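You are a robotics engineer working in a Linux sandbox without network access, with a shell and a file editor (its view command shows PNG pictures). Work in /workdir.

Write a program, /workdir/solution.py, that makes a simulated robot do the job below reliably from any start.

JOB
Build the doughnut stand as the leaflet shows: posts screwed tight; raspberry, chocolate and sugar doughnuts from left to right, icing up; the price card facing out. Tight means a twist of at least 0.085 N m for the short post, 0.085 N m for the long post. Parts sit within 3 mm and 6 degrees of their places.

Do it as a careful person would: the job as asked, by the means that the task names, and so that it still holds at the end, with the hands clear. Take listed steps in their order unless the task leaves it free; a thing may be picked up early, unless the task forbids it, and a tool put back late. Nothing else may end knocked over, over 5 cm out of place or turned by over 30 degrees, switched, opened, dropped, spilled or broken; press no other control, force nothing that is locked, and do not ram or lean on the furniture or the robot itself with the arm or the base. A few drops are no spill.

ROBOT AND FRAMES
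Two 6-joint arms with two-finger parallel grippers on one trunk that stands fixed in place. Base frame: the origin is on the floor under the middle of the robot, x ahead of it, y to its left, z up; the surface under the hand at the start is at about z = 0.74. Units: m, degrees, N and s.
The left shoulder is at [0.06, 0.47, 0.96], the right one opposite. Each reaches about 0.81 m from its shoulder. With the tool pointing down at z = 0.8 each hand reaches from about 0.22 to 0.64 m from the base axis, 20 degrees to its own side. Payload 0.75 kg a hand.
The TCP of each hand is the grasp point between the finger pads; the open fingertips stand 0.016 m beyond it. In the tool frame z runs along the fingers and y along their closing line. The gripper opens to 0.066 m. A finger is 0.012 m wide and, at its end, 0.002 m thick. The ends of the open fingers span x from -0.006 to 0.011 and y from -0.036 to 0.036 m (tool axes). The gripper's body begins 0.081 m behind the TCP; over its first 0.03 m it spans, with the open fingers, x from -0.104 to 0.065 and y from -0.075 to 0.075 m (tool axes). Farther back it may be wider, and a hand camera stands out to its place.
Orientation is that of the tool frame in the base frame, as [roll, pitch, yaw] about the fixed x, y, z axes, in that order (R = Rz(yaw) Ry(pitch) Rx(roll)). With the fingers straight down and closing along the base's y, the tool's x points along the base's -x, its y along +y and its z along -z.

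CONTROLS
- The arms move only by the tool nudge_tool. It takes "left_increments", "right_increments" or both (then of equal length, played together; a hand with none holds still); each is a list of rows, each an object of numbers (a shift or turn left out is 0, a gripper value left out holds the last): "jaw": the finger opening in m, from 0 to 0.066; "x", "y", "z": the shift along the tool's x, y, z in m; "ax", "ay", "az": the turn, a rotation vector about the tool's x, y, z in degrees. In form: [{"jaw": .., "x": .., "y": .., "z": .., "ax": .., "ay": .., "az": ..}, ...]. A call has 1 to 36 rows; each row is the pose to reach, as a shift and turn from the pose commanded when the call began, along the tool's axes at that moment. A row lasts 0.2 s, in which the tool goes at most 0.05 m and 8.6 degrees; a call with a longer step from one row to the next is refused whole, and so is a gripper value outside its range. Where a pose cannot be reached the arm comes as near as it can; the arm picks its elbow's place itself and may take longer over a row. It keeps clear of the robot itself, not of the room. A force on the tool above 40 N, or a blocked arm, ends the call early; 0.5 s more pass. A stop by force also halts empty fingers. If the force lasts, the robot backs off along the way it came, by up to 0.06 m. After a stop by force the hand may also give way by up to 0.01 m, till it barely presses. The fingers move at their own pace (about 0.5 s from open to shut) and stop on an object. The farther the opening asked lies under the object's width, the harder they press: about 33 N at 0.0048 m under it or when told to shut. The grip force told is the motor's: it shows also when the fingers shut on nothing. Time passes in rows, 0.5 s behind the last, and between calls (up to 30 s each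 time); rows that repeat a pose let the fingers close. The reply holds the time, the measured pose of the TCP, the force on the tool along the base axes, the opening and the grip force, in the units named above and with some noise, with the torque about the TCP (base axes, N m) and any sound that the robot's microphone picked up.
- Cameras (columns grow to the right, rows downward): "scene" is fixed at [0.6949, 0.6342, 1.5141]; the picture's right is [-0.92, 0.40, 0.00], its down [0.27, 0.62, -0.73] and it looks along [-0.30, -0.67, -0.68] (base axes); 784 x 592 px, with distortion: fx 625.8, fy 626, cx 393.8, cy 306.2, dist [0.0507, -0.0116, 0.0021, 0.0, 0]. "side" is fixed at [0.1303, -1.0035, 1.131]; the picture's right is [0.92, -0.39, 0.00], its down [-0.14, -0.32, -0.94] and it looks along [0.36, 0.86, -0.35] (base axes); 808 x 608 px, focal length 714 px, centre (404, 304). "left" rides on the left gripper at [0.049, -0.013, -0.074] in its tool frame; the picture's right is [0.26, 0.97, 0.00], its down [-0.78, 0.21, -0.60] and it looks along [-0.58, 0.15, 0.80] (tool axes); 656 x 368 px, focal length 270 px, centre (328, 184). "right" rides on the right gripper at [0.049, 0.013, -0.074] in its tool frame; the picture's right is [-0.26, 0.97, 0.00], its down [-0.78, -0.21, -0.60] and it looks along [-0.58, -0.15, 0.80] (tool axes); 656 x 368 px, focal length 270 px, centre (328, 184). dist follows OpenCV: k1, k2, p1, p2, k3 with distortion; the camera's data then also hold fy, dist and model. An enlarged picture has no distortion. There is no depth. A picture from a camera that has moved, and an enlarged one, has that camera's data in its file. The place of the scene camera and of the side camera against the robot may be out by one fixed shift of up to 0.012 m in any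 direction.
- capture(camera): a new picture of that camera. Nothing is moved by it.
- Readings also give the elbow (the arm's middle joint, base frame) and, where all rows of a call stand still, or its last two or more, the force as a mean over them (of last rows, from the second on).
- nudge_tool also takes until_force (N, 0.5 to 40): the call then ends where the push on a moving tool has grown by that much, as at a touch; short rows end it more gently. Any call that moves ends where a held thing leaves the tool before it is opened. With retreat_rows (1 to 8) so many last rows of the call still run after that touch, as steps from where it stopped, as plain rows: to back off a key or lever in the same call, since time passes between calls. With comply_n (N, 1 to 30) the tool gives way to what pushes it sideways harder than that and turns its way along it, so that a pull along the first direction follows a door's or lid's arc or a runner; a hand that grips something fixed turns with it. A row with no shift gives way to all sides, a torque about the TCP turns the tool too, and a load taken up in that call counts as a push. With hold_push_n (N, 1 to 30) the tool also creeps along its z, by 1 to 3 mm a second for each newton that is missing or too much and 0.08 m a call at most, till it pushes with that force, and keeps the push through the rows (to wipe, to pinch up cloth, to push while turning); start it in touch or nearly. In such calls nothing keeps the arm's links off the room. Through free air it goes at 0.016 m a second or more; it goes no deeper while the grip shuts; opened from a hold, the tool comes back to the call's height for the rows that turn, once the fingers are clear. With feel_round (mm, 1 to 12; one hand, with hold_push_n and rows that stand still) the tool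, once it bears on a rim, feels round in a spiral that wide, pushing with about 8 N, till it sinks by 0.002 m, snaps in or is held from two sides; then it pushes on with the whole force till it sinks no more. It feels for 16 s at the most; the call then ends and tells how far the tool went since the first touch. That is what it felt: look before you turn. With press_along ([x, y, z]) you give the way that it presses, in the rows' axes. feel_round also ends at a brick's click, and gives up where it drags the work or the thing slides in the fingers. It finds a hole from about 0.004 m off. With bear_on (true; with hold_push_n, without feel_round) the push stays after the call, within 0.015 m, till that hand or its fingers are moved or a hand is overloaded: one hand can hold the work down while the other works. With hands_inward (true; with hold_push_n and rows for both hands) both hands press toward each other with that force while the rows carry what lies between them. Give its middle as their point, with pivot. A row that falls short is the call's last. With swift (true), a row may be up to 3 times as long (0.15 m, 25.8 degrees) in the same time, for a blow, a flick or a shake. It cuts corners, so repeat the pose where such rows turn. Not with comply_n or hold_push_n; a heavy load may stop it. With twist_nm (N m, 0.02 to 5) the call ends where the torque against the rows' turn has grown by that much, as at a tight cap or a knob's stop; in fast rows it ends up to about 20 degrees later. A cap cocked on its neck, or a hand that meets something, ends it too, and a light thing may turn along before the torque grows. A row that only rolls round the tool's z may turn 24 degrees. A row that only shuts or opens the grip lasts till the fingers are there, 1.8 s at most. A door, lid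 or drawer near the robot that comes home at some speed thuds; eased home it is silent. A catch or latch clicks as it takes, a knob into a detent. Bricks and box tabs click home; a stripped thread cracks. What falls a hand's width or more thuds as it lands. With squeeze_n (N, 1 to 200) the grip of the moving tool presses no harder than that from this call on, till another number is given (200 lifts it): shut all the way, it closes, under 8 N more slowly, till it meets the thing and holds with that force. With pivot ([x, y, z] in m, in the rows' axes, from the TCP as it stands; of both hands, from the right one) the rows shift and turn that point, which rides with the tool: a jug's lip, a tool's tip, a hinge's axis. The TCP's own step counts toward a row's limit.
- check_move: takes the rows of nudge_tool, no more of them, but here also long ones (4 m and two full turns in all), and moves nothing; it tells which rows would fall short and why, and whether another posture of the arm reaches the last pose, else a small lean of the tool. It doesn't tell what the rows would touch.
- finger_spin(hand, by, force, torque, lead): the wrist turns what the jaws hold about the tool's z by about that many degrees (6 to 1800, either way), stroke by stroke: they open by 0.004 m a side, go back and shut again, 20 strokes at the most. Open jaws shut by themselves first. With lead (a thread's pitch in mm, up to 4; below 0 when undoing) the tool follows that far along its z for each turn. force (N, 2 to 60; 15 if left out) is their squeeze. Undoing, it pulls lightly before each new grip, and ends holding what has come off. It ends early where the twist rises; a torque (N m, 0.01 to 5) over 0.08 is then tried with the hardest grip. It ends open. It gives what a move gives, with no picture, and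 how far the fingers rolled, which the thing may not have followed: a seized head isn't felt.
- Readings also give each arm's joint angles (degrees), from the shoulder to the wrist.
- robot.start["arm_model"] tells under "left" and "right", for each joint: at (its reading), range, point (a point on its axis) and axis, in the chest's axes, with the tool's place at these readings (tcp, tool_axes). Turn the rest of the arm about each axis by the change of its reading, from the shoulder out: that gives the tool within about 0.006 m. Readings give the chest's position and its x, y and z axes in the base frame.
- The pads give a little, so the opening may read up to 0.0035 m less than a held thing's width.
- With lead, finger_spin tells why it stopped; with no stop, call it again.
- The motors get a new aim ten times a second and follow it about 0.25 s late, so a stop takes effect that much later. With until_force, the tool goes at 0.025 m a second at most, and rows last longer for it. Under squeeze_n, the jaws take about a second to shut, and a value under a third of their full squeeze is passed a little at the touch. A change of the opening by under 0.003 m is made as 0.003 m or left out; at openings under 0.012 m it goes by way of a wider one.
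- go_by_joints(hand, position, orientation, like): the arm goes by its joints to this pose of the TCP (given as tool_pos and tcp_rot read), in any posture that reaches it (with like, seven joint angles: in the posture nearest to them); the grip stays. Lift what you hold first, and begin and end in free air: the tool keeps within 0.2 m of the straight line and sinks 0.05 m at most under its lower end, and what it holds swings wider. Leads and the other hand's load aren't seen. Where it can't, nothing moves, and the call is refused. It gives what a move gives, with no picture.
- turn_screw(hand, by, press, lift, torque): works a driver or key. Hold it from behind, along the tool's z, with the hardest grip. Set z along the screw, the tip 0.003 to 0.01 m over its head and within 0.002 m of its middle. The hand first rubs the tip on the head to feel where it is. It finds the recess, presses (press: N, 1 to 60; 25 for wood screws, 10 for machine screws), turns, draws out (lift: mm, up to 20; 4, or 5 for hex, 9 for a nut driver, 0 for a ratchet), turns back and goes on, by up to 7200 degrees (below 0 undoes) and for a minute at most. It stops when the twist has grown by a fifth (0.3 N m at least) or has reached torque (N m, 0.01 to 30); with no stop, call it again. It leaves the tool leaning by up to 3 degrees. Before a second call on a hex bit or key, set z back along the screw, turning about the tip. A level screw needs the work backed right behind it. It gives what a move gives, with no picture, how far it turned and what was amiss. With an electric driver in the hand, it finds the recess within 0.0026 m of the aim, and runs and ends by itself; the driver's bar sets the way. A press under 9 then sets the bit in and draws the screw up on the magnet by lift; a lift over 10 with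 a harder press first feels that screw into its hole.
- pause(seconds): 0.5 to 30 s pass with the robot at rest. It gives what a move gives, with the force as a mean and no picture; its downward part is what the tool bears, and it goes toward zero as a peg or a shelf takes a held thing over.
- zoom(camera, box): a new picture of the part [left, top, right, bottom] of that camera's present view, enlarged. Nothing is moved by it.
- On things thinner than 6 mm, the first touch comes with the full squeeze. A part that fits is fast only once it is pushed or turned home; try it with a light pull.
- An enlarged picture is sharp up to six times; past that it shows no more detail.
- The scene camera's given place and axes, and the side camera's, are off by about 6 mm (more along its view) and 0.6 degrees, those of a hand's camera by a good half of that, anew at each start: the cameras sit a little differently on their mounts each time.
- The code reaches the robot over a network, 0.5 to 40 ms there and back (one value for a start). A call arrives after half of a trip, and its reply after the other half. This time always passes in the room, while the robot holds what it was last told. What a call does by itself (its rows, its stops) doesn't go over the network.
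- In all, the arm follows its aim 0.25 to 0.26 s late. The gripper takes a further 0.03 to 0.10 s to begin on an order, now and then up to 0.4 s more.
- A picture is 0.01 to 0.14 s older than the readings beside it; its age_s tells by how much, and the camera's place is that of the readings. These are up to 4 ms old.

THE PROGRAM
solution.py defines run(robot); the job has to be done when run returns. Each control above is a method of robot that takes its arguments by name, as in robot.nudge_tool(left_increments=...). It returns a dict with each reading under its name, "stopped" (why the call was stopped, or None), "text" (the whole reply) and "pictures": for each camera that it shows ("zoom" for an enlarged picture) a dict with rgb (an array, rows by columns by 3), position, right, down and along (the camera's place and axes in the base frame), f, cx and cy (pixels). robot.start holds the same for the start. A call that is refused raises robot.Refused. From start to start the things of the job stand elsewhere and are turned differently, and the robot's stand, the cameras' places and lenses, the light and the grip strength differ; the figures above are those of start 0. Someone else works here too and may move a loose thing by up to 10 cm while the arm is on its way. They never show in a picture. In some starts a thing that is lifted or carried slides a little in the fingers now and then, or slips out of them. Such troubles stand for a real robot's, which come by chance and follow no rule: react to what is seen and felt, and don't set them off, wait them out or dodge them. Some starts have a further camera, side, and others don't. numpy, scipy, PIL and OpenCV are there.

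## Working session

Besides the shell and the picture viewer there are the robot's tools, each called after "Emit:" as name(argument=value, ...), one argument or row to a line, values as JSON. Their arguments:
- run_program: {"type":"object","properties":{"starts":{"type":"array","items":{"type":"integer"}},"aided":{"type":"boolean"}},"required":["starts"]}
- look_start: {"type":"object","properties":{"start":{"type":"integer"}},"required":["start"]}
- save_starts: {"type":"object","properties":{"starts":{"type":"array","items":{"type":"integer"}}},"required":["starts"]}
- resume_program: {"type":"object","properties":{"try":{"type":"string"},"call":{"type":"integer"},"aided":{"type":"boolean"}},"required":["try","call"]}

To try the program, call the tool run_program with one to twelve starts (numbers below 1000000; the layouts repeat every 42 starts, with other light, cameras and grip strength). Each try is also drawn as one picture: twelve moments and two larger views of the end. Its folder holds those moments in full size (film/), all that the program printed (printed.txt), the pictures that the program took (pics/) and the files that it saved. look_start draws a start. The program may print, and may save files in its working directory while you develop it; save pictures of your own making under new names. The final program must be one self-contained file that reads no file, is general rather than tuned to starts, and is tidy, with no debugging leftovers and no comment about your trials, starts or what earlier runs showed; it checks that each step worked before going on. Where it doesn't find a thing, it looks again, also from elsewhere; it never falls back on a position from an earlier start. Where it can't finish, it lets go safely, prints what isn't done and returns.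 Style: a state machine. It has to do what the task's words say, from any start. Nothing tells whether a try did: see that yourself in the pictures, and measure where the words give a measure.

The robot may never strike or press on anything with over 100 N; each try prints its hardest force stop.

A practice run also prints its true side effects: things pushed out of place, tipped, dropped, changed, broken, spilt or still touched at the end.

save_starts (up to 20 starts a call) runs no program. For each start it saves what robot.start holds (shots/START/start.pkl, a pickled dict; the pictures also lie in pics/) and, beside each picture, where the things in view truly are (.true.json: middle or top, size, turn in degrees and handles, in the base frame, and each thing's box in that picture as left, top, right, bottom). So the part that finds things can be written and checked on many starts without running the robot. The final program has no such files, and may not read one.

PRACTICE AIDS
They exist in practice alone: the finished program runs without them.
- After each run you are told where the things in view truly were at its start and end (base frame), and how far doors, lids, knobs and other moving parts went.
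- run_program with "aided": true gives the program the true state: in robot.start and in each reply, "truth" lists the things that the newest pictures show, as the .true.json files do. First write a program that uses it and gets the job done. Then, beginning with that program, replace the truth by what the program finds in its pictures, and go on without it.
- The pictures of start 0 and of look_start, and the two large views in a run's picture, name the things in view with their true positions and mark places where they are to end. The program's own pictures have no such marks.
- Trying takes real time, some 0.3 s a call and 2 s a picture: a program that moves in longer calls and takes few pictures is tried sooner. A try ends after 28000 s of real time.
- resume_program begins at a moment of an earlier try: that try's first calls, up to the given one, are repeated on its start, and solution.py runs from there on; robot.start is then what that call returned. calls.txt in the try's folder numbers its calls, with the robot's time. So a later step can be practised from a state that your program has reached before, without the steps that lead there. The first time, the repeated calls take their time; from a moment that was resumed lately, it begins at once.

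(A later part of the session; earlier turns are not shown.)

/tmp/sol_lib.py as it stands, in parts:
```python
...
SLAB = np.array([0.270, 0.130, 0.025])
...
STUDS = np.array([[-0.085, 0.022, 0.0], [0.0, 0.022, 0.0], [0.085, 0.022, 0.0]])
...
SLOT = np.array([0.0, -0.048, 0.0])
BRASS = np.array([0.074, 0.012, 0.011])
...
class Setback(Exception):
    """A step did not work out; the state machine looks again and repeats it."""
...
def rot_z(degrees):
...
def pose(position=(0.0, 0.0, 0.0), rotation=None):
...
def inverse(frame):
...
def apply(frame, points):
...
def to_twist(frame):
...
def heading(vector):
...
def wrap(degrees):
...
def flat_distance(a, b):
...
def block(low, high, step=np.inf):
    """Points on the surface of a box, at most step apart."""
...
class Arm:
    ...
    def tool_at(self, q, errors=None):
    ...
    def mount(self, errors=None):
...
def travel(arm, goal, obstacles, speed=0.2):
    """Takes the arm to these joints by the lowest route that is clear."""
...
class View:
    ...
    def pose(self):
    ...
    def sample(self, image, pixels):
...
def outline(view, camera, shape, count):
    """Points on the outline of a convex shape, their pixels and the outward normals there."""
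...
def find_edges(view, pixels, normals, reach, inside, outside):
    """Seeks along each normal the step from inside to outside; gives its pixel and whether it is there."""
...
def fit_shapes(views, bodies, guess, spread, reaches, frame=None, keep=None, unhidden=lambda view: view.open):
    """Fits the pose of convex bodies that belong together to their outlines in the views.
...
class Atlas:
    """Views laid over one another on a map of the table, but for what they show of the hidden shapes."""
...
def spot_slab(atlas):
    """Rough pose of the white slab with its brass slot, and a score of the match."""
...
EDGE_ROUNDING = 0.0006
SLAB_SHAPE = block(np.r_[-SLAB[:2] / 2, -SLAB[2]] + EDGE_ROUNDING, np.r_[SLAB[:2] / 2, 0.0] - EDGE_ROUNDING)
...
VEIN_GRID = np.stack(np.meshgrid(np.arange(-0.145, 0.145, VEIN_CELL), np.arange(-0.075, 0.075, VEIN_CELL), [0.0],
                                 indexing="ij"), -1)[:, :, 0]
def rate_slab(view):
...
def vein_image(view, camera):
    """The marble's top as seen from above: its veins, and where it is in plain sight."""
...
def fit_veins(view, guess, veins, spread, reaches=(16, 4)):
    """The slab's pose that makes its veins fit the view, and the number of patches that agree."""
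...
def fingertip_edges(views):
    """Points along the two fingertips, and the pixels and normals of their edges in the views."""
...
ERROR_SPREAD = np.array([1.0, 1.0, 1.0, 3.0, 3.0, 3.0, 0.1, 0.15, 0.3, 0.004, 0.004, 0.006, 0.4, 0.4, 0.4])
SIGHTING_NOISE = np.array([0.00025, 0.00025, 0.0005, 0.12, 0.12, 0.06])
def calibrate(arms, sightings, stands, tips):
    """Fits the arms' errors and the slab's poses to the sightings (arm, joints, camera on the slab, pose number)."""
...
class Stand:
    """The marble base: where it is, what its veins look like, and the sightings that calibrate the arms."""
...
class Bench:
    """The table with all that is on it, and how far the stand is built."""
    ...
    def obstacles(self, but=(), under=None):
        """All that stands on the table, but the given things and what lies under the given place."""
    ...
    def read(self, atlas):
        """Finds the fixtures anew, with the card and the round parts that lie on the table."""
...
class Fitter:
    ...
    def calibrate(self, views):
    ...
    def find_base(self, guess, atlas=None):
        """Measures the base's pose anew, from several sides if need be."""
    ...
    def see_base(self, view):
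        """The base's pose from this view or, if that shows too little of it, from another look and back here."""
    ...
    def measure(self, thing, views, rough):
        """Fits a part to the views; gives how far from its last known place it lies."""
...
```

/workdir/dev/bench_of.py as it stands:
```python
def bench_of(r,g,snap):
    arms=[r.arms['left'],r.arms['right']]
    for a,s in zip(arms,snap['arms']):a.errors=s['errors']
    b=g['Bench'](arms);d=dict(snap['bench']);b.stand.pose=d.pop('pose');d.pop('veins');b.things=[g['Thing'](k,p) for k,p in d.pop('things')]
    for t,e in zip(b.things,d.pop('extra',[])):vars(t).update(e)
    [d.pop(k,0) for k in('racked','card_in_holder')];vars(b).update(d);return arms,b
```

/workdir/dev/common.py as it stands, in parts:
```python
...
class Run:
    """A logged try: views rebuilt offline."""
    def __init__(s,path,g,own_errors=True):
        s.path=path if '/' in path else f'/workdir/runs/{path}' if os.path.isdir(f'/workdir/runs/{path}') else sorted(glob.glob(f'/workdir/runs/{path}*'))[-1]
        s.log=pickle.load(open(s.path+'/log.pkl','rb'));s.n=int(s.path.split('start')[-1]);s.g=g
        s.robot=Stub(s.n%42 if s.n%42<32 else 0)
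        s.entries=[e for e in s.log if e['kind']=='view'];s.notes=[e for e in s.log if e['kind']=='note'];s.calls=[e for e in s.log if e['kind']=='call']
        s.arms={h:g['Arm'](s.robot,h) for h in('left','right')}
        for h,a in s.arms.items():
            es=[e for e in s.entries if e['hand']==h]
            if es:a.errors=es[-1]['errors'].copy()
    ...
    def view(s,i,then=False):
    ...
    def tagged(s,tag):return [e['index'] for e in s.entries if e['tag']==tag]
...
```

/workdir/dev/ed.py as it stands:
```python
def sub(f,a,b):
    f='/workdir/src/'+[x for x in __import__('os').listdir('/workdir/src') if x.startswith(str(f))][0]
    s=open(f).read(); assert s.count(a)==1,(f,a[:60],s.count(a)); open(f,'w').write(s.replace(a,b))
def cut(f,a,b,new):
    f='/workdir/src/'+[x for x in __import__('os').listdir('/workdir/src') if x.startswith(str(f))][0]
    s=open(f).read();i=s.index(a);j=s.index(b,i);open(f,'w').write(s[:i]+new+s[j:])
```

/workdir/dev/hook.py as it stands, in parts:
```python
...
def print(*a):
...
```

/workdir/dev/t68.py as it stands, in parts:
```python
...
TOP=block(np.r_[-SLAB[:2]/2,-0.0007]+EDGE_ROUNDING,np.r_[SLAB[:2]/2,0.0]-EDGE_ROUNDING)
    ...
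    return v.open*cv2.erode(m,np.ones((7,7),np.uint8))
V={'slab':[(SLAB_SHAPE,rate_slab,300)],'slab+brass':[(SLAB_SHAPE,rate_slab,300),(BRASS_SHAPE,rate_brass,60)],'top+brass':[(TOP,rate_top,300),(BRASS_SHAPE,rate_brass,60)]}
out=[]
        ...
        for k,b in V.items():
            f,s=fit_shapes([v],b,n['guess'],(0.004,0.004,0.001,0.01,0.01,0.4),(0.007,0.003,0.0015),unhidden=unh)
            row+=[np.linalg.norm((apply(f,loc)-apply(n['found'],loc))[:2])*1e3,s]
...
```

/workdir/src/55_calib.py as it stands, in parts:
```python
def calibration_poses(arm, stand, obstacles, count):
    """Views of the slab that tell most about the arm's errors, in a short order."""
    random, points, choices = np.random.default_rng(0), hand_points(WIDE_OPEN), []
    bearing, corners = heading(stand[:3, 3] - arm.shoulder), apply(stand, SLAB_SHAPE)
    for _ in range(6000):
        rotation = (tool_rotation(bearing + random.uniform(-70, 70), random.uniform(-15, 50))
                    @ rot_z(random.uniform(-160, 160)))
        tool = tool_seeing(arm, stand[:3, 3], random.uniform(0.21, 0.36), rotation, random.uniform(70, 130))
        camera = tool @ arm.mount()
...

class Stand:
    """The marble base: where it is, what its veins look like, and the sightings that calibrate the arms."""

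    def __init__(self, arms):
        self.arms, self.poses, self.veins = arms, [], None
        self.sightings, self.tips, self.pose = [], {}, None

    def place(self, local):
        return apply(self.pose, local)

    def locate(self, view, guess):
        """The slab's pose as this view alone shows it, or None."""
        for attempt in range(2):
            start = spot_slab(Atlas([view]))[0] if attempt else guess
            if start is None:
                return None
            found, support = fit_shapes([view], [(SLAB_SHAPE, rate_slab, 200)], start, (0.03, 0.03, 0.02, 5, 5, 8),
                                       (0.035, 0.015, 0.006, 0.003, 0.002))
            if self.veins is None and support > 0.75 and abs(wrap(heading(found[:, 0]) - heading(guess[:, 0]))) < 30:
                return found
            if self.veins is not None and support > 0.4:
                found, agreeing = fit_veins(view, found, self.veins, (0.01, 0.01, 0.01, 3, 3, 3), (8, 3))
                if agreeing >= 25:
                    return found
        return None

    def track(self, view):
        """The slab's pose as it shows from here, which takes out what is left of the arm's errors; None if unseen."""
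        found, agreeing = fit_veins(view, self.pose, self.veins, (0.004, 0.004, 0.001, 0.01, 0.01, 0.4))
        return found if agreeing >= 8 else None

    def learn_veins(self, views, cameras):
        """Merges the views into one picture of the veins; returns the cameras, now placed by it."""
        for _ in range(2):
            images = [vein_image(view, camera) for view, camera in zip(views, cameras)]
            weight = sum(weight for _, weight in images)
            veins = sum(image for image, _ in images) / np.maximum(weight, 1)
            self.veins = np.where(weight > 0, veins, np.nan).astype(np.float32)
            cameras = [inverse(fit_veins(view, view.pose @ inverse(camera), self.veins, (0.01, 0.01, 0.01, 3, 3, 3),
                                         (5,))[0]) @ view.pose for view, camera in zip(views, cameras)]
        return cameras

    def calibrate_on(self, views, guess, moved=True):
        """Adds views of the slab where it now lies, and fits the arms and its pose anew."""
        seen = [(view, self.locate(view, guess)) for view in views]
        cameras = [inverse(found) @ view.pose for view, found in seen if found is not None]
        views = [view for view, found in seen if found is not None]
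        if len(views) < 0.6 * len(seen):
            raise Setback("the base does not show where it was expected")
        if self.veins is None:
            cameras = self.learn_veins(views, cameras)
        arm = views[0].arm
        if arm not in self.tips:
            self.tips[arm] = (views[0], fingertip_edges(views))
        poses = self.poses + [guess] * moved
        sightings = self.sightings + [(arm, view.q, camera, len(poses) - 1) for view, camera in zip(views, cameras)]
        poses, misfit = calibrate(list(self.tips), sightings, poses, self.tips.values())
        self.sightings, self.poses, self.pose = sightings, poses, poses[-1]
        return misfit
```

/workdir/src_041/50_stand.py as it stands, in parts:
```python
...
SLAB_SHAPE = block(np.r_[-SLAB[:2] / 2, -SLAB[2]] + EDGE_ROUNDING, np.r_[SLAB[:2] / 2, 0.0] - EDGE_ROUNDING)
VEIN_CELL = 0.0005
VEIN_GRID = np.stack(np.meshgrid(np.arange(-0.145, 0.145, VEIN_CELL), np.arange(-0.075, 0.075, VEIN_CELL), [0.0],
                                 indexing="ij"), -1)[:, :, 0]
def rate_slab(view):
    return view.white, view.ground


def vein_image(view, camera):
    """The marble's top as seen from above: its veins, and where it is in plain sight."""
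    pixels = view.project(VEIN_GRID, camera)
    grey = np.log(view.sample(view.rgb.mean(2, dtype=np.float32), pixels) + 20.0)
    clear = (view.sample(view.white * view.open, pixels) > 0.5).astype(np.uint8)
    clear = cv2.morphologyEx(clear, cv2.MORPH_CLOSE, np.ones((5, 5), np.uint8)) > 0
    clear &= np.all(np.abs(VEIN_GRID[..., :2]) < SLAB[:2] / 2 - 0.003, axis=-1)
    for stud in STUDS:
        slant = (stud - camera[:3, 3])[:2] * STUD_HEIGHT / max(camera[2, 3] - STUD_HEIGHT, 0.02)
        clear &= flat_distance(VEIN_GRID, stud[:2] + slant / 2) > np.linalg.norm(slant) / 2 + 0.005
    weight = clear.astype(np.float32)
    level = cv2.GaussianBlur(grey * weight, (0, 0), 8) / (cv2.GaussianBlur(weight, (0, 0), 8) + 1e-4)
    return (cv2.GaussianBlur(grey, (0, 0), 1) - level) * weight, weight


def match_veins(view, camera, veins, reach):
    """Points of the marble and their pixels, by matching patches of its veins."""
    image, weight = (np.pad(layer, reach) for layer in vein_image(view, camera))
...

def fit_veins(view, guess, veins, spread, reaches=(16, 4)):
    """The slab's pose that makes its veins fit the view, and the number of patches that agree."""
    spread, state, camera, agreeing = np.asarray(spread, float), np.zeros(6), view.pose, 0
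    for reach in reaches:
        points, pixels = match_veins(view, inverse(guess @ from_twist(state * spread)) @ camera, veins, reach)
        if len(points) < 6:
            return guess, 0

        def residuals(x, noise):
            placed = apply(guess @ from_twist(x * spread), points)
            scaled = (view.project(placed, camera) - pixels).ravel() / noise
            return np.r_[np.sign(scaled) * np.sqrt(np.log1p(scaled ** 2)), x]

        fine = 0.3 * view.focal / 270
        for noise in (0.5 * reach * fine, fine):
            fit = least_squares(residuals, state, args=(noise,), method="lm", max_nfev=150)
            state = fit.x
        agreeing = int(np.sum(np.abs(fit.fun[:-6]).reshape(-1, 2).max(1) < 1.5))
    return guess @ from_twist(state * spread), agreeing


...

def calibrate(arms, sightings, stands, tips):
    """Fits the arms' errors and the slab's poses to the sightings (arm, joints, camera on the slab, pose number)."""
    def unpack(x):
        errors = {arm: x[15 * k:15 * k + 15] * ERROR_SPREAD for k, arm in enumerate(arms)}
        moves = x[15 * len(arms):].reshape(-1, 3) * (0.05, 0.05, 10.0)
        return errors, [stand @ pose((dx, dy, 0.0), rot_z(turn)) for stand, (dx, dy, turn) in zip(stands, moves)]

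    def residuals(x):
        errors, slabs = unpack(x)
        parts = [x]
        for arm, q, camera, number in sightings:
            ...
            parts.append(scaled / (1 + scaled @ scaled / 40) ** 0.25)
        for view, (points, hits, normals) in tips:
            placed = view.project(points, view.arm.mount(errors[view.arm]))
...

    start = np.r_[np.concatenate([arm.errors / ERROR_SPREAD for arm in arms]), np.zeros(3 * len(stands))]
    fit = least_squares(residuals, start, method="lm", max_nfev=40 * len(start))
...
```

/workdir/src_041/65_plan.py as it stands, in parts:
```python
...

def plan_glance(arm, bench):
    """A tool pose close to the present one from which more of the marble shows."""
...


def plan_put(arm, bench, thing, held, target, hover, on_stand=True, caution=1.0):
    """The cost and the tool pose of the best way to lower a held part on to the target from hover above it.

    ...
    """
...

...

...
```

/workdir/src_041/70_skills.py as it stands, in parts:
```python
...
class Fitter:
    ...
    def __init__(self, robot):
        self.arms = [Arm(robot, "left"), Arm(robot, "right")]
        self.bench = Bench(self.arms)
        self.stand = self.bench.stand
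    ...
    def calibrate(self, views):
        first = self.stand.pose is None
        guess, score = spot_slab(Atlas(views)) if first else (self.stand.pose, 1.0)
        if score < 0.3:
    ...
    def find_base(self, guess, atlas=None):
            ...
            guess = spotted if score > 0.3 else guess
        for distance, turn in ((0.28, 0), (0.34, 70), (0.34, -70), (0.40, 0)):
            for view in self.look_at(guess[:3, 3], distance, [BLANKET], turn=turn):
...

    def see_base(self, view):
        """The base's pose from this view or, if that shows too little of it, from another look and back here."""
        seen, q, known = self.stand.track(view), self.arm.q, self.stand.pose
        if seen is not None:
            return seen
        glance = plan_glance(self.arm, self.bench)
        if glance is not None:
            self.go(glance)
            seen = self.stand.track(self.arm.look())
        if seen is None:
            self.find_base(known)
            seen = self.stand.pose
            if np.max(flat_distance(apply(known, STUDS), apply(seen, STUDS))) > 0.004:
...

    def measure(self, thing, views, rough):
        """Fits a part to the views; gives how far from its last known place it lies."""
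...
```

```bash
cd /workdir/dev; cat judge.py | head -50; cat > t70.py <<'E'
# offset of the outlines in the vein frame, against where the rings truly ended
from t52 import *
import sys,collections
BRASS_SHAPE=block(SLOT-BRASS*(.5,.5,0),SLOT+BRASS*(.5,.5,1))
def rate_brass(v):return v.brass,v.plain
for name in sys.argv[1:]:
    r=Run(name,globals());D=collections.defaultdict(list)
    for n in r.notes:
        if n['what']!='veins' or n['n']<25:continue
        v=r.view(n['view'],then=True);cam=inverse(n['found'])@v.pose
        P,pix,nor=outline(v,cam,SLAB_SHAPE,300);hits,good=find_edges(v,pix,nor,5,*rate_slab(v));good&=v.sample(v.open,pix[None])[0]>.99
        size=apply(inverse(cam),P)[:,2]/v.focal;res=np.sum((hits-pix)*nor,1);lo,hi=SLAB_SHAPE.min(0),SLAB_SHAPE.max(0)
        for side,m in dict(xm=P[:,0]<lo[0]+1e-6,xp=P[:,0]>hi[0]-1e-6,ym=P[:,1]<lo[1]+1e-6,yp=P[:,1]>hi[1]-1e-6).items():
            k=m&good&(P[:,2]>hi[2]-1e-6)
            if k.sum()>5:D[side].append(np.median(res[k]*size[k])*1e3)
    M={k:np.median(v) for k,v in D.items()}
    T={}
    for c in r.calls:
        for t in c.get('truth') or []:T[t['name'],t.get('id',tuple(np.round(t['centre'],2)))]=t
    last=[c['truth'] for c in r.calls if c.get('truth')][-12:]
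    seen={}
    for tr in last:
        for t in tr:seen[t['name'],tuple(np.round(np.array(t['centre'])*50))]=t
    discs=[np.array(t['centre']) for t in seen.values() if 'disc' in t['name']]
    rings=[np.array(t['centre']) for t in seen.values() if 'doughnut' in t['name'] and 'base' not in t['name']]
    base=[t for t in seen.values() if 'base' in t['name']][-1];R=rot_z(base['yaw'])
    off=np.array([(x-min(discs,key=lambda d:np.linalg.norm(d[:2]-x[:2])))@R for x in rings])[:,:2]*1e3 if discs and rings else np.zeros((1,2))
    print(name,'outline centre in vein frame %.2f %.2f'%((M['xp']-M['xm'])/2,(M['yp']-M['ym'])/2),'size %.2f %.2f'%((M['xp']+M['xm']),(M['yp']+M['ym'])),'rings mean',off.mean(0),len(off),len(discs))
E
time python3 t70.py 041_start51 041_start52 041_start63 037_start23 037_start1 037_start2 037_start12 037_start18 037_start19 037_start27
```

```text
import pickle,sys,glob,re,numpy as np
for path in sorted(sum((glob.glob(f'/workdir/runs/{a}*') for a in sys.argv[1:]),[])):
    try:L=pickle.load(open(path+'/log.pkl','rb'))
    except Exception:print(path,'no log');continue
    T=open(path+'/trace.txt').read()
    truths=[e['truth'] for e in L if e['kind']=='call' and e['truth']]
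    k=len(truths);calls=[e for e in L if e['kind']=='call']
    last=[e['truth'] for e in calls[-60:] if e['truth']][::-1]
    def find(name,p,tol=0.012):
        for t in last:
            c=[x for x in t if name in x['name'] and np.linalg.norm(np.array(x['centre'])-p)<tol]
            if c:return c[0]
    base=next((x for t in last for x in t if 'base' in x['name']),None);out=[]
    if base:
        a=np.radians(base['yaw']);R=np.array([[np.cos(a),-np.sin(a)],[np.sin(a),np.cos(a)]])
        for x,fl,n in((-.085,'rasp',3),(0,'choc',4),(.085,'sugar',3)):
            p=np.array(base['centre'][:2])+R@(x,.022);d=find('disc',np.r_[p,.772]);po=find('post',np.r_[p,.819 if n==3 else .830])
            refs=[p]+[o['centre'][:2] for o in(d,po) if o];p=np.mean(refs,0)
            rs=[find(fl,np.r_[p,.787+.021*i],0.009) for i in range(n)]
            out.append(fl+' '+' '.join('--' if r is None else '%.1f%s'%(1e3*np.linalg.norm(r['centre'][:2]-p),'(t%d)'%r['tilt'] if r.get('tilt',0)>3 else '') for r in rs)+(' post %.0f'%(po['centre'][2]*1e3) if po else ''))
        p=np.array(base['centre'][:2])+R@(0,-.048);c=find('card',np.r_[p,.791])
        out.append('card '+('--' if c is None else '%.1f z%.0f yaw %.0f t%s'%(1e3*np.linalg.norm(c['centre'][:2]-p),c['centre'][2]*1e3,(c['yaw']-base['yaw']+180)%360-180,c.get('tilt'))))
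    tw=[e for e in L if e['kind']=='note' and e['what']=='end']
    print(path.split('/')[-1],'OK ' if 'stand is built' in T else 'BAD','sb',T.count('PRINT Setback'),'|',' | '.join(out),'| tw',tw and tw[0]['twists'],'t',calls[-1]['reply'].get('t'))
041_start51 outline centre in vein frame -1.33 -0.80 size -0.30 -0.13 rings mean [0.45 0.49] 10 3
041_start52 outline centre in vein frame 1.22 -0.86 size -0.04 -0.01 rings mean [-0.21  0.39] 10 3
041_start63 outline centre in vein frame -1.10 -0.40 size -0.33 0.17 rings mean [-0.35  0.35] 10 3
037_start23 outline centre in vein frame -0.44 0.13 size 0.08 -0.05 rings mean [0.6 0.1] 10 3
037_start1 outline centre in vein frame 0.33 0.14 size -0.05 0.21 rings mean [0.42 0.47] 10 3
037_start2 outline centre in vein frame -0.25 0.11 size 0.16 0.33 rings mean [0.17 0.76] 10 3
037_start12 outline centre in vein frame 0.27 0.34 size 0.15 0.04 rings mean [ 0.09 -0.3 ] 10 3
037_start18 outline centre in vein frame 0.20 0.18 size -0.54 0.32 rings mean [ 0.72 -0.08] 10 3
037_start19 outline centre in vein frame -0.32 0.23 size 0.31 0.50 rings mean [ 0.02 -0.1 ] 10 3
037_start27 outline centre in vein frame -0.07 0.37 size -0.06 0.49 rings mean [-9.48  0.63] 10 3
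real	0m9.982s
user	0m9.453s
sys	0m0.707s
```

```bash
cd /workdir/dev; python3 t70.py 039_start13 039_start28 039_start30 039_start31 039_start5; cat > t71.py <<'E'
from t52 import *
import sys
for name in sys.argv[1:]:
    r=Run(name,globals());b=[n for n in r.notes if n['what']=='bench'][0];print(name,r.entries[0]['meta'].keys(),r.entries[0]['meta']['f'])
    ims=[]
    for i in r.tagged('calibrate')[:16]:
        v=r.view(i)
        f,s=fit_shapes([v],[(SLAB_SHAPE,rate_slab,200)],b['pose'],(0.03,0.03,0.02,5,5,8),(0.035,0.015,0.006,0.003,0.002))
        g,n=fit_veins(v,f,b['veins'],(0.01,0.01,0.01,3,3,3),(8,3));cam=inverse(g)@v.pose
        print(i,r.entries[i]['hand'],'s %.2f'%s,n,to_twist(inverse(g)@f)*[1e3,1e3,1e3,1,1,1],'cam',cam[:3,3])
E
python3 t71.py 041_start51 037_start23
```

```text
039_start13 outline centre in vein frame -0.08 0.22 size 0.36 0.27 rings mean [-0.17 -0.37] 10 3
039_start28 outline centre in vein frame 0.08 0.21 size -0.17 -0.03 rings mean [0.1  0.02] 10 3
039_start30 outline centre in vein frame -0.02 0.12 size 0.09 0.40 rings mean [-0.07 -0.21] 10 3
039_start31 outline centre in vein frame 0.10 0.02 size 0.10 0.17 rings mean [ 0.37 -0.16] 10 3
039_start5 outline centre in vein frame 0.35 -0.20 size 0.43 0.28 rings mean [0.24 0.79] 10 3
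041_start51 dict_keys(['position', 'right', 'down', 'along', 'f', 'cx', 'cy', 'age_s']) 269.9
9 left s 0.92 272 [-0.8   0.12  0.28  0.   -0.15 -0.  ] cam [-0.1   0.16  0.28]
10 left s 0.95 254 [-0.08  0.17  0.35 -0.09 -0.1   0.06] cam [0.05 0.15 0.32]
11 left s 0.78 256 [ 0.26 -0.1   0.02  0.27  0.03 -0.02] cam [0.19 0.21 0.25]
12 left s 0.88 239 [-0.08 -0.41 -0.08  0.15 -0.07  0.05] cam [0.04 0.26 0.2 ]
13 left s 0.86 245 [ 0.35 -0.68 -1.02 -0.21 -0.05 -0.  ] cam [-0.05  0.22  0.27]
14 left s 0.86 254 [ 0.18  0.26  0.78  0.44 -0.13  0.06] cam [0.1  0.18 0.26]
15 left s 0.90 250 [-0.61  0.4   0.37 -0.27 -0.4   0.1 ] cam [0.21 0.05 0.27]
16 left s 0.99 258 [-0.81  0.14  0.88 -0.01  0.2  -0.03] cam [-0.26  0.02  0.25]
26 right s 0.94 244 [-0.38 -0.43 -0.05  0.41  0.02 -0.02] cam [-0.05 -0.12  0.27]
27 right s 0.92 262 [-0.76  1.89 -1.68 -1.25 -0.65 -0.34] cam [-0.17 -0.09  0.26]
28 right s 0.99 263 [-0.75  0.23  0.9  -0.01  0.16 -0.03] cam [-0.24  0.02  0.27]
29 right s 0.99 232 [-0.72 -0.79  0.81  0.16  0.21  0.02] cam [-0.22 -0.09  0.23]
30 right s 0.98 238 [-1.01  0.5   1.36 -0.02  0.49 -0.08] cam [-0.19  0.07  0.25]
31 right s 0.63 198 [-0.24  0.81 -0.55 -0.13 -0.12 -0.15] cam [-0.04 -0.26  0.24]
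32 right s 0.90 273 [-0.55  0.23  0.28 -0.14 -0.04 -0.  ] cam [-0.07  0.15  0.31]
33 right s 0.70 236 [-0.69  0.32 -0.09 -0.11 -0.15 -0.13] cam [-0.1  -0.24  0.25]
037_start23 dict_keys(['position', 'right', 'down', 'along', 'f', 'cx', 'cy', 'age_s']) 269.9
9 left s 1.00 220 [-1.08  1.03 -2.91 -0.23  0.87  0.11] cam [0.21 0.02 0.25]
10 left s 0.98 255 [ 0.24  0.14 -0.24 -0.29  0.16  0.09] cam [ 0.17 -0.16  0.26]
11 left s 0.99 226 [-0.03  0.19  0.01 -0.27 -0.04  0.01] cam [ 0.09 -0.23  0.23]
12 left s 0.99 230 [-0.18  0.3  -0.27 -0.23 -0.01  0.01] cam [-0.06 -0.18  0.21]
13 left s 1.00 219 [ 0.2  -0.69  0.06  0.93 -0.22 -0.09] cam [ 0.2  -0.11  0.27]
14 left s 0.99 261 [ 0.12 -0.61  0.46  0.23 -0.13 -0.03] cam [ 0.19 -0.1   0.26]
15 left s 0.98 257 [-0.2  -0.37  0.16  0.21  0.16  0.02] cam [-0.08 -0.12  0.28]
16 left s 0.89 253 [ 0.26  0.45  0.56 -0.26 -0.13  0.1 ] cam [0.18 0.15 0.3 ]
26 right s 0.83 234 [ 0.28  0.52  0.19 -0.16  0.03  0.01] cam [0.14 0.21 0.24]
27 right s 0.78 189 [-0.73 -0.32 -0.38 -0.08  0.21 -0.12] cam [0.17 0.2  0.24]
28 right s 0.83 245 [ 0.18  0.16  0.07  0.12  0.1  -0.03] cam [0.09 0.16 0.25]
29 right s 0.96 241 [ 0.12  0.58  0.61 -0.46  0.55 -0.2 ] cam [-0.02  0.12  0.3 ]
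30 right s 0.98 244 [ 0.42 -0.61  2.    0.17 -0.55  0.06] cam [ 0.19 -0.05  0.28]
31 right s 1.00 225 [ 0.54  0.54  1.45 -0.42 -0.35  0.05] cam [0.2  0.04 0.27]
32 right s 0.54 225 [-0.52 -0.51 -0.05  0.05 -0.25  0.22] cam [-0.03  0.26  0.24]
33 right s 1.00 233 [ 0.66  0.58  1.47 -0.41 -0.42  0.12] cam [0.14 0.06 0.27]
```

```bash
cd /workdir/dev; sed -i 's/s.robot=Stub(s.n%42 if s.n%42<32 else 0)/s.robot=Stub(s.n if os.path.isdir(f"\/workdir\/shots\/{s.n}") else s.n%42)/' common.py; python3 t70.py 041_start51 041_start52 041_start63; python3 t68.py 041_start50 041_start51 041_start52 041_start63 037_start23 039_start20 039_start13
```

```text
041_start51 outline centre in vein frame -0.27 0.01 size 0.21 0.21 rings mean [0.45 0.49] 10 3
041_start52 outline centre in vein frame -0.17 0.09 size -0.17 0.18 rings mean [-0.21  0.39] 10 3
041_start63 outline centre in vein frame -0.13 0.04 size 0.14 0.25 rings mean [-0.35  0.35] 10 3
237 ['slab', 'slab+brass', 'top+brass']
[[0.02 0.03 0.68 0.03 0.53 0.04 0.54]
 [0.16 0.1  0.83 0.11 0.77 0.11 0.74]
 [0.52 0.45 0.98 0.43 0.92 0.43 0.91]
 [1.33 0.98 1.   0.87 0.98 1.3  0.98]
 [1.8  1.49 1.   1.37 0.99 2.07 1.  ]
 [2.35 5.19 1.   3.6  1.   4.07 1.  ]]
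('039_start13', 168, 'thread_ring') [1.64 5.19 0.9  3.6  0.84 3.02 0.85]
('037_start23', 42, 'drag') [1.33 2.   0.99 1.99 0.96 2.11 0.96]
('039_start13', 95, 'stand_post') [0.48 1.95 1.   1.55 0.98 1.5  0.98]
('041_start51', 80, 'thread_ring') [1.17 1.87 1.   1.46 0.83 1.17 0.81]
('037_start23', 124, 'thread_ring') [1.95 1.45 0.92 1.45 0.9  1.49 1.  ]
('041_start63', 223, 'insert_card') [0.14 0.89 1.   1.42 0.83 1.26 0.86]
('041_start63', 136, 'thread_ring') [0.75 1.94 1.   1.39 0.89 1.15 0.89]
('041_start51', 92, 'thread_ring') [1.14 2.11 1.   1.38 0.88 1.7  0.84]
```

```bash
cd /workdir/dev; python3 - <<'E'
s=open('t68.py').read()
s=s.replace("V={'slab':[(SLAB_SHAPE,rate_slab,300)],'slab+brass':[(SLAB_SHAPE,rate_slab,300),(BRASS_SHAPE,rate_brass,60)],'top+brass':[(TOP,rate_top,300),(BRASS_SHAPE,rate_brass,60)]}",
"B=[(SLAB_SHAPE,rate_slab,300),(BRASS_SHAPE,rate_brass,60)]\nV={'a':((0.004,0.004,0.001,0.01,0.01,0.4),None),'b':((0.002,0.002,0.0005,0.2,0.2,0.2),None),'c':((0.002,0.002,0.0005,0.05,0.05,0.2),lambda p:p[:,2]>-0.005),'d':((0.001,0.001,0.0003,0.05,0.05,0.1),lambda p:p[:,2]>-0.005),'e':((0.002,0.002,0.0005,0.2,0.2,0.2),lambda p:p[:,2]>-0.005)}")
s=s.replace("fit_shapes([v],b,n['guess'],(0.004,0.004,0.001,0.01,0.01,0.4),(0.007,0.003,0.0015),unhidden=unh)","fit_shapes([v],B,n['guess'],b[0],(0.007,0.003,0.0015),unhidden=unh,keep=b[1])")
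open('t68.py','w').write(s)
E
python3 t68.py 041_start50 041_start51 041_start52 041_start63 037_start23 039_start20 039_start13
```

```text
237 ['a', 'b', 'c', 'd', 'e']
[[0.02 0.03 0.53 0.02 0.53 0.04 0.38 0.03 0.38 0.02 0.37]
 [0.16 0.11 0.77 0.14 0.77 0.11 0.76 0.1  0.76 0.14 0.77]
 [0.52 0.43 0.92 0.45 0.93 0.37 0.92 0.36 0.92 0.39 0.93]
 [1.33 0.87 0.98 0.87 0.98 0.83 0.99 0.79 0.99 0.87 0.99]
 [1.8  1.37 0.99 1.19 0.99 1.28 1.   1.2  1.   1.25 1.  ]
 [2.35 3.6  1.   2.24 1.   3.02 1.   2.51 1.   2.24 1.  ]]
('039_start13', 168, 'thread_ring') [1.64 3.6  0.84 2.24 0.88 3.02 0.83 2.51 0.83 2.24 0.88]
('037_start23', 124, 'thread_ring') [1.95 1.45 0.9  1.84 0.9  1.78 0.9  1.84 0.9  1.84 0.9 ]
('041_start63', 223, 'insert_card') [0.14 1.42 0.83 1.39 0.83 1.28 0.83 1.34 0.83 1.39 0.83]
('041_start63', 141, 'thread_ring') [0.7  1.32 0.95 1.33 0.95 1.29 0.96 1.17 0.95 1.33 0.95]
('039_start13', 95, 'stand_post') [0.48 1.55 0.98 1.32 0.98 1.49 0.98 1.39 0.96 1.32 0.98]
('041_start51', 92, 'thread_ring') [1.14 1.38 0.88 1.31 0.9  1.4  0.87 1.31 0.88 1.31 0.9 ]
('041_start63', 136, 'thread_ring') [0.75 1.39 0.89 1.26 0.89 1.28 0.89 1.2  0.89 1.26 0.89]
('041_start51', 80, 'thread_ring') [1.17 1.46 0.83 1.19 0.85 1.39 0.84 1.32 0.83 1.19 0.85]
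```

```bash
cd /workdir/dev; cat > t72.py <<'E'
# calibration on outlines alone against calibration on veins
from t52 import *
import sys
BRASS_SHAPE=block(SLOT-BRASS*(.5,.5,0),SLOT+BRASS*(.5,.5,1))
def rate_brass(v):return v.brass,v.plain
def unh(v):
    m=(np.maximum(v.plain,v.brass)>.5).astype(np.uint8);m=cv2.morphologyEx(m,cv2.MORPH_CLOSE,np.ones((7,7),np.uint8))
    return v.open*cv2.erode(m,np.ones((7,7),np.uint8))
TOP=block(np.r_[-SLAB[:2]/2,-0.0007]+EDGE_ROUNDING,np.r_[SLAB[:2]/2,0.0]-EDGE_ROUNDING)
def rate_top(v):return v.white,np.ones_like(v.white)
S=(SLAB_SHAPE,rate_slab,300);Bb=(BRASS_SHAPE,rate_brass,60)
V={'slab':([S],1),'slab3':([S],3),'both':([S,Bb],1),'both3':([S,Bb],3)}
N0=SIGHTING_NOISE.copy();res={k:[] for k in V}
for name in sys.argv[1:]:
    r=Run(name,globals());b=[n for n in r.notes if n['what']=='bench'][0]
    for h,arm in r.arms.items():
        good=arm.errors.copy();idx=[i for i in r.tagged('calibrate')[:16] if r.entries[i]['hand']==h]
        qs=[e['q'] for e in r.entries if e['hand']==h and e['tag'] in('pick','thread_ring','fit_disc','stand_post')]
        if not qs:continue
        arm.errors=np.zeros(15);views=[r.view(i) for i in idx];tips=[(views[0],fingertip_edges(views))]
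        for k,(bodies,f) in V.items():
            arm.errors=np.zeros(15);s=[]
            for v in views:
                found,sup=fit_shapes([v],bodies,b['pose'],(0.03,0.03,0.02,5,5,8),(0.035,0.015,0.006,0.003,0.002),unhidden=unh)
                if sup>.75:s.append((arm,v.q,inverse(found)@v.pose,0))
            SIGHTING_NOISE[:]=N0*f;calibrate([arm],s,[b['pose']],tips);e=arm.errors
            d=np.array([to_twist(inverse(arm.tool_at(q,good))@arm.tool_at(q,e)) for q in qs]);dz=[arm.tool_at(q,e)[2,3]-arm.tool_at(q,good)[2,3] for q in qs]
            he=to_twist(arm.mount(good)@inverse(arm.mount(e)))[:3]*1e3
            res[k].append([len(s),*np.abs(he),np.linalg.norm(d[:,:3],axis=1).max()*1e3,np.abs(dz).max()*1e3,np.linalg.norm(d[:,3:],axis=1).max()])
        arm.errors=good
for k,a in res.items():print(k,len(a),'n | hand-eye xyz | pos dz rot\n',np.percentile(a,[50,90,100],axis=0),np.min(a,0)[0])
E
time python3 t72.py 041_start50 041_start51 041_start52 041_start63 037_start23 039_start20 039_start13 039_start28 039_start30 039_start5
```

```text
slab 20 n | hand-eye xyz | pos dz rot
 [[ 8.    0.18  0.09  0.67  6.68  0.75  0.46]
 [ 8.    0.7   0.18  1.34  9.6   1.61  0.74]
 [ 8.    1.35  0.23  1.6  13.46  2.8   0.98]] 7.0
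slab3 20 n | hand-eye xyz | pos dz rot
 [[ 8.    0.23  0.08  0.57  6.64  0.65  0.49]
 [ 8.    0.59  0.23  1.04  9.57  1.68  0.77]
 [ 8.    1.35  0.29  1.54 13.42  2.42  1.03]] 7.0
both 20 n | hand-eye xyz | pos dz rot
 [[ 8.    0.25  0.1   0.51  6.74  0.58  0.49]
 [ 8.    0.54  0.23  1.02  9.47  1.64  0.87]
 [ 8.    1.09  0.26  1.5  13.3   2.76  1.04]] 6.0
both3 20 n | hand-eye xyz | pos dz rot
 [[ 8.    0.22  0.07  0.44  6.69  0.55  0.48]
 [ 8.    0.52  0.22  1.06  9.45  1.73  0.88]
 [ 8.    0.97  0.3   1.54 13.31  2.33  1.11]] 6.0
real	0m48.803s
user	0m48.022s
sys	0m0.765s
```

```bash
cd /workdir/dev; grep -n "veins" resume.py hook.py x_*.py | cut -c1-200; cat > e.py <<'E'
from ed import *
sub(50,'''VEIN_CELL = 0.0005
''','''BRASS_SHAPE = block(SLOT - BRASS * (0.5, 0.5, 0.0), SLOT + BRASS * (0.5, 0.5, 1.0))
VEIN_CELL = 0.0005
''')
sub(50,'''    return view.white, view.ground

''','''    return view.white, view.ground


def rate_brass(view):
    return view.brass, view.plain


def around_base(view):
    """The pixels in which nothing but the base and the ground shows."""
    patch = np.ones((7, 7), np.uint8)
    bare = cv2.morphologyEx((np.maximum(view.plain, view.brass) > 0.5).astype(np.uint8), cv2.MORPH_CLOSE, patch)
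    return view.open * cv2.erode(bare, patch)


def fit_base(view, guess, spread, reaches):
    """The base's pose and its support, by the outlines of the slab and the slot; these show even in a glare."""
    bodies = [(SLAB_SHAPE, rate_slab, 300), (BRASS_SHAPE, rate_brass, 60)]
    return fit_shapes([view], bodies, guess, spread, reaches, unhidden=around_base)

''')
sub(50,'''    clear &= np.all(np.abs(VEIN_GRID[..., :2]) < SLAB[:2] / 2 - 0.003, axis=-1)
''','''    clear &= (view.sample(view.open, pixels) > 0.99) & np.all(np.abs(VEIN_GRID[..., :2]) < SLAB[:2] / 2 - 0.003, axis=-1)
''')
sub(50,'view.sample(view.white * view.open, pixels) > 0.5','view.sample(view.white, pixels) > 0.5')
cut(55,'class Stand:','        arm = views[0].arm','''class Stand:
    """The marble base: where it is, how its veins look to each hand, and the sightings that calibrate the arms."""

    def __init__(self):
        self.pose, self.veins, self.sightings, self.tips = None, {}, [], {}

    def place(self, local):
        return apply(self.pose, local)

    def locate(self, view, guess):
        """The slab's pose as this view shows it, or None."""
        spread = (0.03, 0.03, 0.001, 0.2, 0.2, 8.0) if view.arm in self.tips else (0.03, 0.03, 0.02, 5.0, 5.0, 8.0)
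        for attempt in range(2):
            start = spot_slab(Atlas([view]))[0] if attempt else guess
            if start is None:
                return None
            found, support = fit_base(view, start, spread, (0.035, 0.015, 0.006, 0.003, 0.002))
            if view.arm in self.tips and support > 0.4 and (fine := self.sharpen(view, found, (8, 3))) is not found:
                return fine
            if support > 0.75 and abs(wrap(heading(found[:, 0]) - heading(guess[:, 0]))) < 30:
                return found
        return None

    def sharpen(self, view, rough, reaches):
        """The slab's pose by its veins, if enough of them show; else the rough one."""
        found, agreeing = fit_veins(view, rough, self.veins[view.arm.hand], (0.01, 0.01, 0.01, 3.0, 3.0, 3.0), reaches)
        return found if agreeing >= 25 else rough

    def track(self, view):
        """The slab's pose as it shows from here, which takes out what is left of the arm's errors; None if unseen."""
        found, agreeing = fit_veins(view, self.pose, self.veins[view.arm.hand], (0.004, 0.004, 0.001, 0.01, 0.01, 0.4), (16, 4))
        if agreeing >= 8:
            return found
        found, support = fit_base(view, self.pose, (0.002, 0.002, 0.0005, 0.05, 0.05, 0.2), (0.007, 0.003, 0.0015))
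        return found if support > 0.75 else None

    def learn_veins(self, views, slabs):
        """Merges the views into one picture of the veins; returns the slab's pose in each, now placed by that."""
        for _ in range(2):
            images = [vein_image(view, inverse(slab) @ view.pose) for view, slab in zip(views, slabs)]
            weight = sum(weight for _, weight in images)
            veins = sum(image for image, _ in images) / np.maximum(weight, 1)
            self.veins[views[0].arm.hand] = np.where(weight > 0, veins, np.nan).astype(np.float32)
            slabs = [self.sharpen(view, slab, (5,)) for view, slab in zip(views, slabs)]
        return slabs

    def calibrate_on(self, views, guess):
        """Fits the arms and the slab's pose anew, with these views of it that one more hand has taken."""
        seen = [(view, slab) for view in views if (slab := self.locate(view, guess)) is not None]
        if len(seen) < 0.6 * len(views):
            raise Setback("the base does not show where it was expected")
''')
cut(55,'        arm = views[0].arm','        return misfit','''        views, slabs = zip(*seen)
        self.tips[views[0].arm] = (views[0], fingertip_edges(views))
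        self.sightings += [(view.arm, view.q, inverse(slab) @ view.pose) for view, slab in zip(views, self.learn_veins(views, slabs))]
        self.pose, misfit = calibrate(list(self.tips), self.sightings, guess, self.tips.values())
''')
sub(50,'def fit_veins(view, guess, veins, spread, reaches=(16, 4)):','def fit_veins(view, guess, veins, spread, reaches):')
E
python3 e.py; grep -n "Stand(\|stand.arms\|\.poses\|moved=" ../src/*.py hook.py resume.py x_*.py | cut -c1-200; sed -n 1,60p ../src/60_bench.py; cat resume.py
```

```text
resume.py:12:    snap['bench']['veins']=[e for e in log if e.get('what')=='bench'][-1]['veins'].astype(np.float16)
hook.py:65:def _veins(r, view, guess, *a, **k):
hook.py:66:    if TAG[0] != "calibrate": say("   veins", r[1], mm(inverse(guess) @ r[0])[[0, 1, 2, 5]]); note(what="veins", guess=guess, found=r[0], n=r[1])
hook.py:72:    return pickle.loads(pickle.dumps(dict(d, pose=b.stand.pose, veins=b.stand.veins, things=[(t.kind, t.pose) for t in b.things])))
hook.py:78:wrap_call(None, "fit_veins", after=_veins)
hook.py:112:    d = state_of(job.bench); d["veins"] = None
hook.py:122:    b.stand.pose, b.stand.veins = d.pop("pose"), d.pop("veins").astype(np.float32)
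../src/60_bench.py:23:        self.stand, self.things = Stand(arms), []
../src/70_skills.py:128:        self.stand.calibrate_on(views, guess, moved=first)
# ---------------------------------------------------------------- what is known of the table
SURVEY_SPOTS = ((0.33, 0.55), (0.50, 0.58), (0.66, 0.52), (0.68, 0.28), (0.50, 0.32), (0.33, 0.28),
                (0.33, 0.02), (0.50, 0.04), (0.66, 0.02))
FLOORS = (TABLE + 0.002, TABLE + 0.014, MARBLE, MARBLE + 0.012)     # the heights at which a fallen part is sought
BLANKET = prism((0.5, 0.0), 0.875, (2.0, 2.0))              # covers all that stands on the table, but the leaflet
FAR_SIDE = prism((1.11, 0.0), 1.05, (0.5, 1.0), slope=0.3)  # covers the leaflet, wherever it stands


def box_on_table(frame, size):
    return prism(frame[:3, 3], TABLE + size[2], size[:2] / 2, yaw=heading(frame[:3, 0]))


def footprint_gap(places, obstacle):
    """The level distance from places to an obstacle's foot."""
    points = np.concatenate([places[..., :2], np.full(places.shape[:-1] + (1,), TABLE - 1.0)], -1)
    return clearance(points[..., None, :], [np.r_[obstacle[:8], 0.0]])


class Bench:
    """The table with all that is on it, and how far the stand is built."""

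    def __init__(self, arms):
        self.stand, self.things = Stand(arms), []
        self.rack = self.holder = self.leaflet = self.tray = self.margins = None
        self.built = [[], [], []]                   # the kinds of the parts on each stud, from the bottom up
        self.turns = [0.0, 0.0, 0.0]                # how far each post has been turned
        self.twists = [0.0, 0.0, 0.0]               # the twist that each post was felt to withstand
        self.card_in_slot = self.inspected = False
        self.offsets = [0.0, 0.0, 0.0]              # how far each top doughnut lay off its post's middle at the end
        self.unchecked = None                       # the stud whose stack has changed since it was last seen

    def stack_top(self, stud):
        """The height at which the next doughnut comes to lie on this stud."""
        return MARBLE + DISC_HEIGHT + RING_HEIGHT * sum(kind in FLAVOURS for kind in self.built[stud])

    def fixtures(self):
        behind = apply(self.leaflet, (0.1, 0.0, 0.0))
        leaflet = prism(behind, TABLE + LEAFLET[1], (0.1, LEAFLET[0] / 2), yaw=heading(self.leaflet[:3, 0]),
                        slope=LEAFLET_LEAN)
        return [leaflet, box_on_table(self.rack, RACK), box_on_table(self.holder, HOLDER + 0.008 * UP), self.tray]

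    def stand_obstacles(self):
        yaw = heading(self.stand.pose[:3, 0])
        parts = [prism(self.stand.pose[:3, 3], MARBLE, SLAB[:2] / 2, yaw=yaw),
                 prism(self.stand.place(SLOT), MARBLE + (CARD[2] if self.card_in_slot else BRASS[2]),
                       BRASS[:2] / 2, yaw=yaw)]
        for stud, kinds in enumerate(self.built):
            place = self.stand.place(STUDS[stud])
            height = DISC_HEIGHT + POST_LENGTHS[POSTS[stud]] + 0.002 if len(kinds) > 1 else STUD_HEIGHT
            parts.append(prism(place, MARBLE + height, radius=POST_RADIUS if len(kinds) > 1 else 0.003))
            if kinds:
                parts.append(prism(place, self.stack_top(stud), radius=RING_RADIUS))
        return parts

    def obstacles(self, but=(), under=None):
        """All that stands on the table, but the given things and what lies under the given place."""
        if self.holder is None:
            return TRUNK + [BLANKET, FAR_SIDE]
        parts = TRUNK + self.fixtures() + self.stand_obstacles() + [thing.obstacle() for thing in self.things if thing not in but]
        return [part for part in parts if under is None or part[2] > under[2] + 0.002 or footprint_gap(under, part) > -0.002]
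# resume.py RUN CALL [experiments]: builds solution.py that goes on from the last snapshot at or before CALL
import sys,pickle,zlib,base64,glob;sys.path.insert(0,'/workdir/dev')
import numpy as np
from common import source
def build(snap,names):
    blob=base64.b64encode(zlib.compress(pickle.dumps(snap))).decode()
    s=source()+open('/workdir/dev/hook.py').read()+f'\nimport zlib,base64\nSNAP=pickle.loads(zlib.decompress(base64.b64decode("{blob}")))\n'+''.join(open(f'/workdir/dev/{a}.py').read() for a in names)
    compile(s,'solution.py','exec');open('/workdir/solution.py','w').write(s);print('resume at call',snap['call'],snap.get('state'),len(s)//1000,'kB')
if __name__=='__main__':
    log=pickle.load(open(sorted(glob.glob(f'/workdir/runs/{sys.argv[1]}*'))[-1]+'/log.pkl','rb'))
    snap=[e for e in log if e.get('what')=='snap' and e['call']<=int(sys.argv[2])][-1]
    snap['bench']['veins']=[e for e in log if e.get('what')=='bench'][-1]['veins'].astype(np.float16)
    build(snap,sys.argv[3:])
```

```bash
cd /workdir/dev; cat > e.py <<'E'
from ed import *
cut(50,'def calibrate(arms','        for view, (points, hits','''def calibrate(arms, sightings, guess, tips):
    """Fits the arms' errors and the slab's pose to the sightings (arm, joints, camera's pose on the slab)."""
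    def unpack(x):
        errors = {arm: x[15 * k:15 * k + 15] * ERROR_SPREAD for k, arm in enumerate(arms)}
        return errors, guess @ pose((0.05 * x[-3], 0.05 * x[-2], 0.0), rot_z(10.0 * x[-1]))

    def residuals(x):
        errors, slab = unpack(x)
        parts = [x]
        for arm, q, camera in sightings:
            miss = to_twist(inverse(slab) @ arm.tool_at(q, errors[arm]) @ arm.mount(errors[arm]) @ inverse(camera))
            scaled = miss / SIGHTING_NOISE
            parts.append(scaled / (1 + scaled @ scaled / 40) ** 0.25)
''') if False else None
import glob
f=[x for x in glob.glob('/workdir/src/5*') if 'def calibrate(arms' in open(x).read()][0];n=f.split('/')[-1][:2];print(f)
cut(n,'def calibrate(arms','        for view, (points, hits','''def calibrate(arms, sightings, guess, tips):
    """Fits the arms' errors and the slab's pose to the sightings (arm, joints, camera's pose on the slab)."""
    def unpack(x):
        errors = {arm: x[15 * k:15 * k + 15] * ERROR_SPREAD for k, arm in enumerate(arms)}
        return errors, guess @ pose((0.05 * x[-3], 0.05 * x[-2], 0.0), rot_z(10.0 * x[-1]))

    def residuals(x):
        errors, slab = unpack(x)
        parts = [x]
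        for arm, q, camera in sightings:
            miss = to_twist(inverse(slab) @ arm.tool_at(q, errors[arm]) @ arm.mount(errors[arm]) @ inverse(camera))
            scaled = miss / SIGHTING_NOISE
            parts.append(scaled / (1 + scaled @ scaled / 40) ** 0.25)
''')
cut(n,'    start = np.r_[np.concatenate([arm.errors','def calibration_poses','''    start = np.r_[np.concatenate([arm.errors / ERROR_SPREAD for arm in arms]), np.zeros(3)]
    errors, slab = unpack(least_squares(residuals, start, method="lm", max_nfev=40 * len(start)).x)
    for arm in arms:
        arm.errors = errors[arm]
    return slab


''')
sub(55,'''        self.pose, misfit = calibrate(list(self.tips), self.sightings, guess, self.tips.values())
        return misfit
''','''        self.pose = calibrate(list(self.tips), self.sightings, guess, self.tips.values())
''')
sub(60,'''    def __init__(self, arms):
        self.stand, self.things = Stand(arms), []''','''    def __init__(self):
        self.stand, self.things = Stand(), []''')
sub(70,'Bench(self.arms)','Bench()')
sub(70,'''        first = self.stand.pose is None
        guess, score = spot_slab(Atlas(views)) if first else (self.stand.pose, 1.0)''','''        guess, score = spot_slab(Atlas(views)) if self.stand.pose is None else (self.stand.pose, 1.0)''')
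sub(70,'calibrate_on(views, guess, moved=first)','calibrate_on(views, guess)')
cut(70,'    def see_base(self, view):','    def measure(self, thing','''    def see_base(self, view):
        """The base's pose from this view or, if that shows too little of it, from another look and back here."""
        seen, q, known = self.stand.track(view), self.arm.q, self.stand.pose
        if seen is not None:
            return seen
        self.find_base(known)
        if np.max(flat_distance(apply(known, STUDS), self.stand.place(STUDS))) > 0.004:
            raise Setback("the base is not where it was")
        travel(self.arm, q, self.bench.obstacles())
        return self.stand.pose

''')
cut(65,'def plan_glance','def plan_put','')
sub(70,'''        for distance, turn in ((0.28, 0), (0.34, 70), (0.34, -70), (0.40, 0)):''','''        for distance, turn in ((0.28, 0), (0.34, 70), (0.34, -70), (0.40, 0), (0.22, 35), (0.22, -35)):''')
E
python3 e.py; sed -n 105,135p hook.py; grep -n "calibrate_on" hook.py
```

```text
/workdir/src/50_stand.py
        _print("calls", NOW["n"], "t", NOW["t"], "views", nviews(), "cpu", round(time.process_time()), "MB", __import__("resource").getrusage(0).ru_maxrss // 1024)
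        pickle.dump(LOG, open("log.pkl", "wb")); open("trace.txt", "w").write("\n".join(TRACE) + "\n")
    return run


def snapshot(job):
    f = job.fitter
    d = state_of(job.bench); d["veins"] = None
    d["extra"] = [{k: v for k, v in vars(t).items() if k not in ("rate", "shape")} for t in job.bench.things]
    return dict(bench=d, arms=[{k: pickle.loads(pickle.dumps(getattr(a, k))) for k in ("errors", "lag_trim", "jaw", "table_tint", "command", "load")} for a in f.arms],
                arm=f.arms.index(f.arm), thing=f.thing and (f.thing.kind, f.thing.pose), held=f.held, call=NOW["n"] + NOW.get("base", 0))


def restore(robot, snap):
    robot.start = dict(robot.start, pictures={h: robot.capture(camera=h)["pictures"][h] for h in ("left", "right")})
    job = Job(robot); f, b = job.fitter, job.bench
    d = dict(snap["bench"])
    b.stand.pose, b.stand.veins = d.pop("pose"), d.pop("veins").astype(np.float32)
    b.things = [Thing(k, p) for k, p in d.pop("things")]
    for t, e in zip(b.things, d.pop("extra", [])): vars(t).update(e)
    d.pop('racked', 0); d.pop('card_in_holder', 0)
    vars(b).update(d)
    for a, s in zip(f.arms, snap["arms"]): vars(a).update(s); b.stand.tips[a] = None
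    f.arm, f.thing, f.held = f.arms[snap["arm"]], snap["thing"] and Thing(*snap["thing"]), snap["held"]
    NOW["base"] = snap["call"]; job.surveys = 1
    note(what="bench", views=[], **state_of(b))
    return job


wrap_call(Job, "next_step", after=lambda r, j: (note(what="snap", state=r.name, **snapshot(j)), say("== call", NOW["n"] + NOW.get("base", 0), r.name)))

80:wrap_call(Stand, "calibrate_on", after=lambda r, s, *a, **k: say("calibrated %.2f" % r, len(s.sightings)))Traceback (most recent call last):
  File "/workdir/dev/e.py", line 32, in <module>
    cut(n,'    start = np.r_[np.concatenate([arm.errors','def calibration_poses','''    start = np.r_[np.concatenate([arm.errors / ERROR_SPREAD for arm in arms]), np.zeros(3)]
    ~~~^^^^^^^^^^^^^^^^^^^^^^^^^^^^^^^^^^^^^^^^^^^^^^^^^^^^^^^^^^^^^^^^^^^^^^^^^^^^^^^^^^^^^^^^^^^^^^^^^^^^^^^^^^^^^^^^^^^^^^^^^^^^^^^^^^^^^^^^^^^^^^^^^^^^^^^^^^^^^^^^^^^^^^^^
        errors, slab = unpack(least_squares(residuals, start, method="lm", max_nfev=40 * len(start)).x)
        ^^^^^^^^^^^^^^^^^^^^^^^^^^^^^^^^^^^^^^^^^^^^^^^^^^^^^^^^^^^^^^^^^^^^^^^^^^^^^^^^^^^^^^^^^^^^^^^
    ...<4 lines>...
    
    
    ''')
    ^^^^
  File "/workdir/dev/ed.py", line 6, in cut
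    s=open(f).read();i=s.index(a);j=s.index(b,i);open(f,'w').write(s[:i]+new+s[j:])
                                    ~~~~~~~^^^^^
ValueError: substring not found
```

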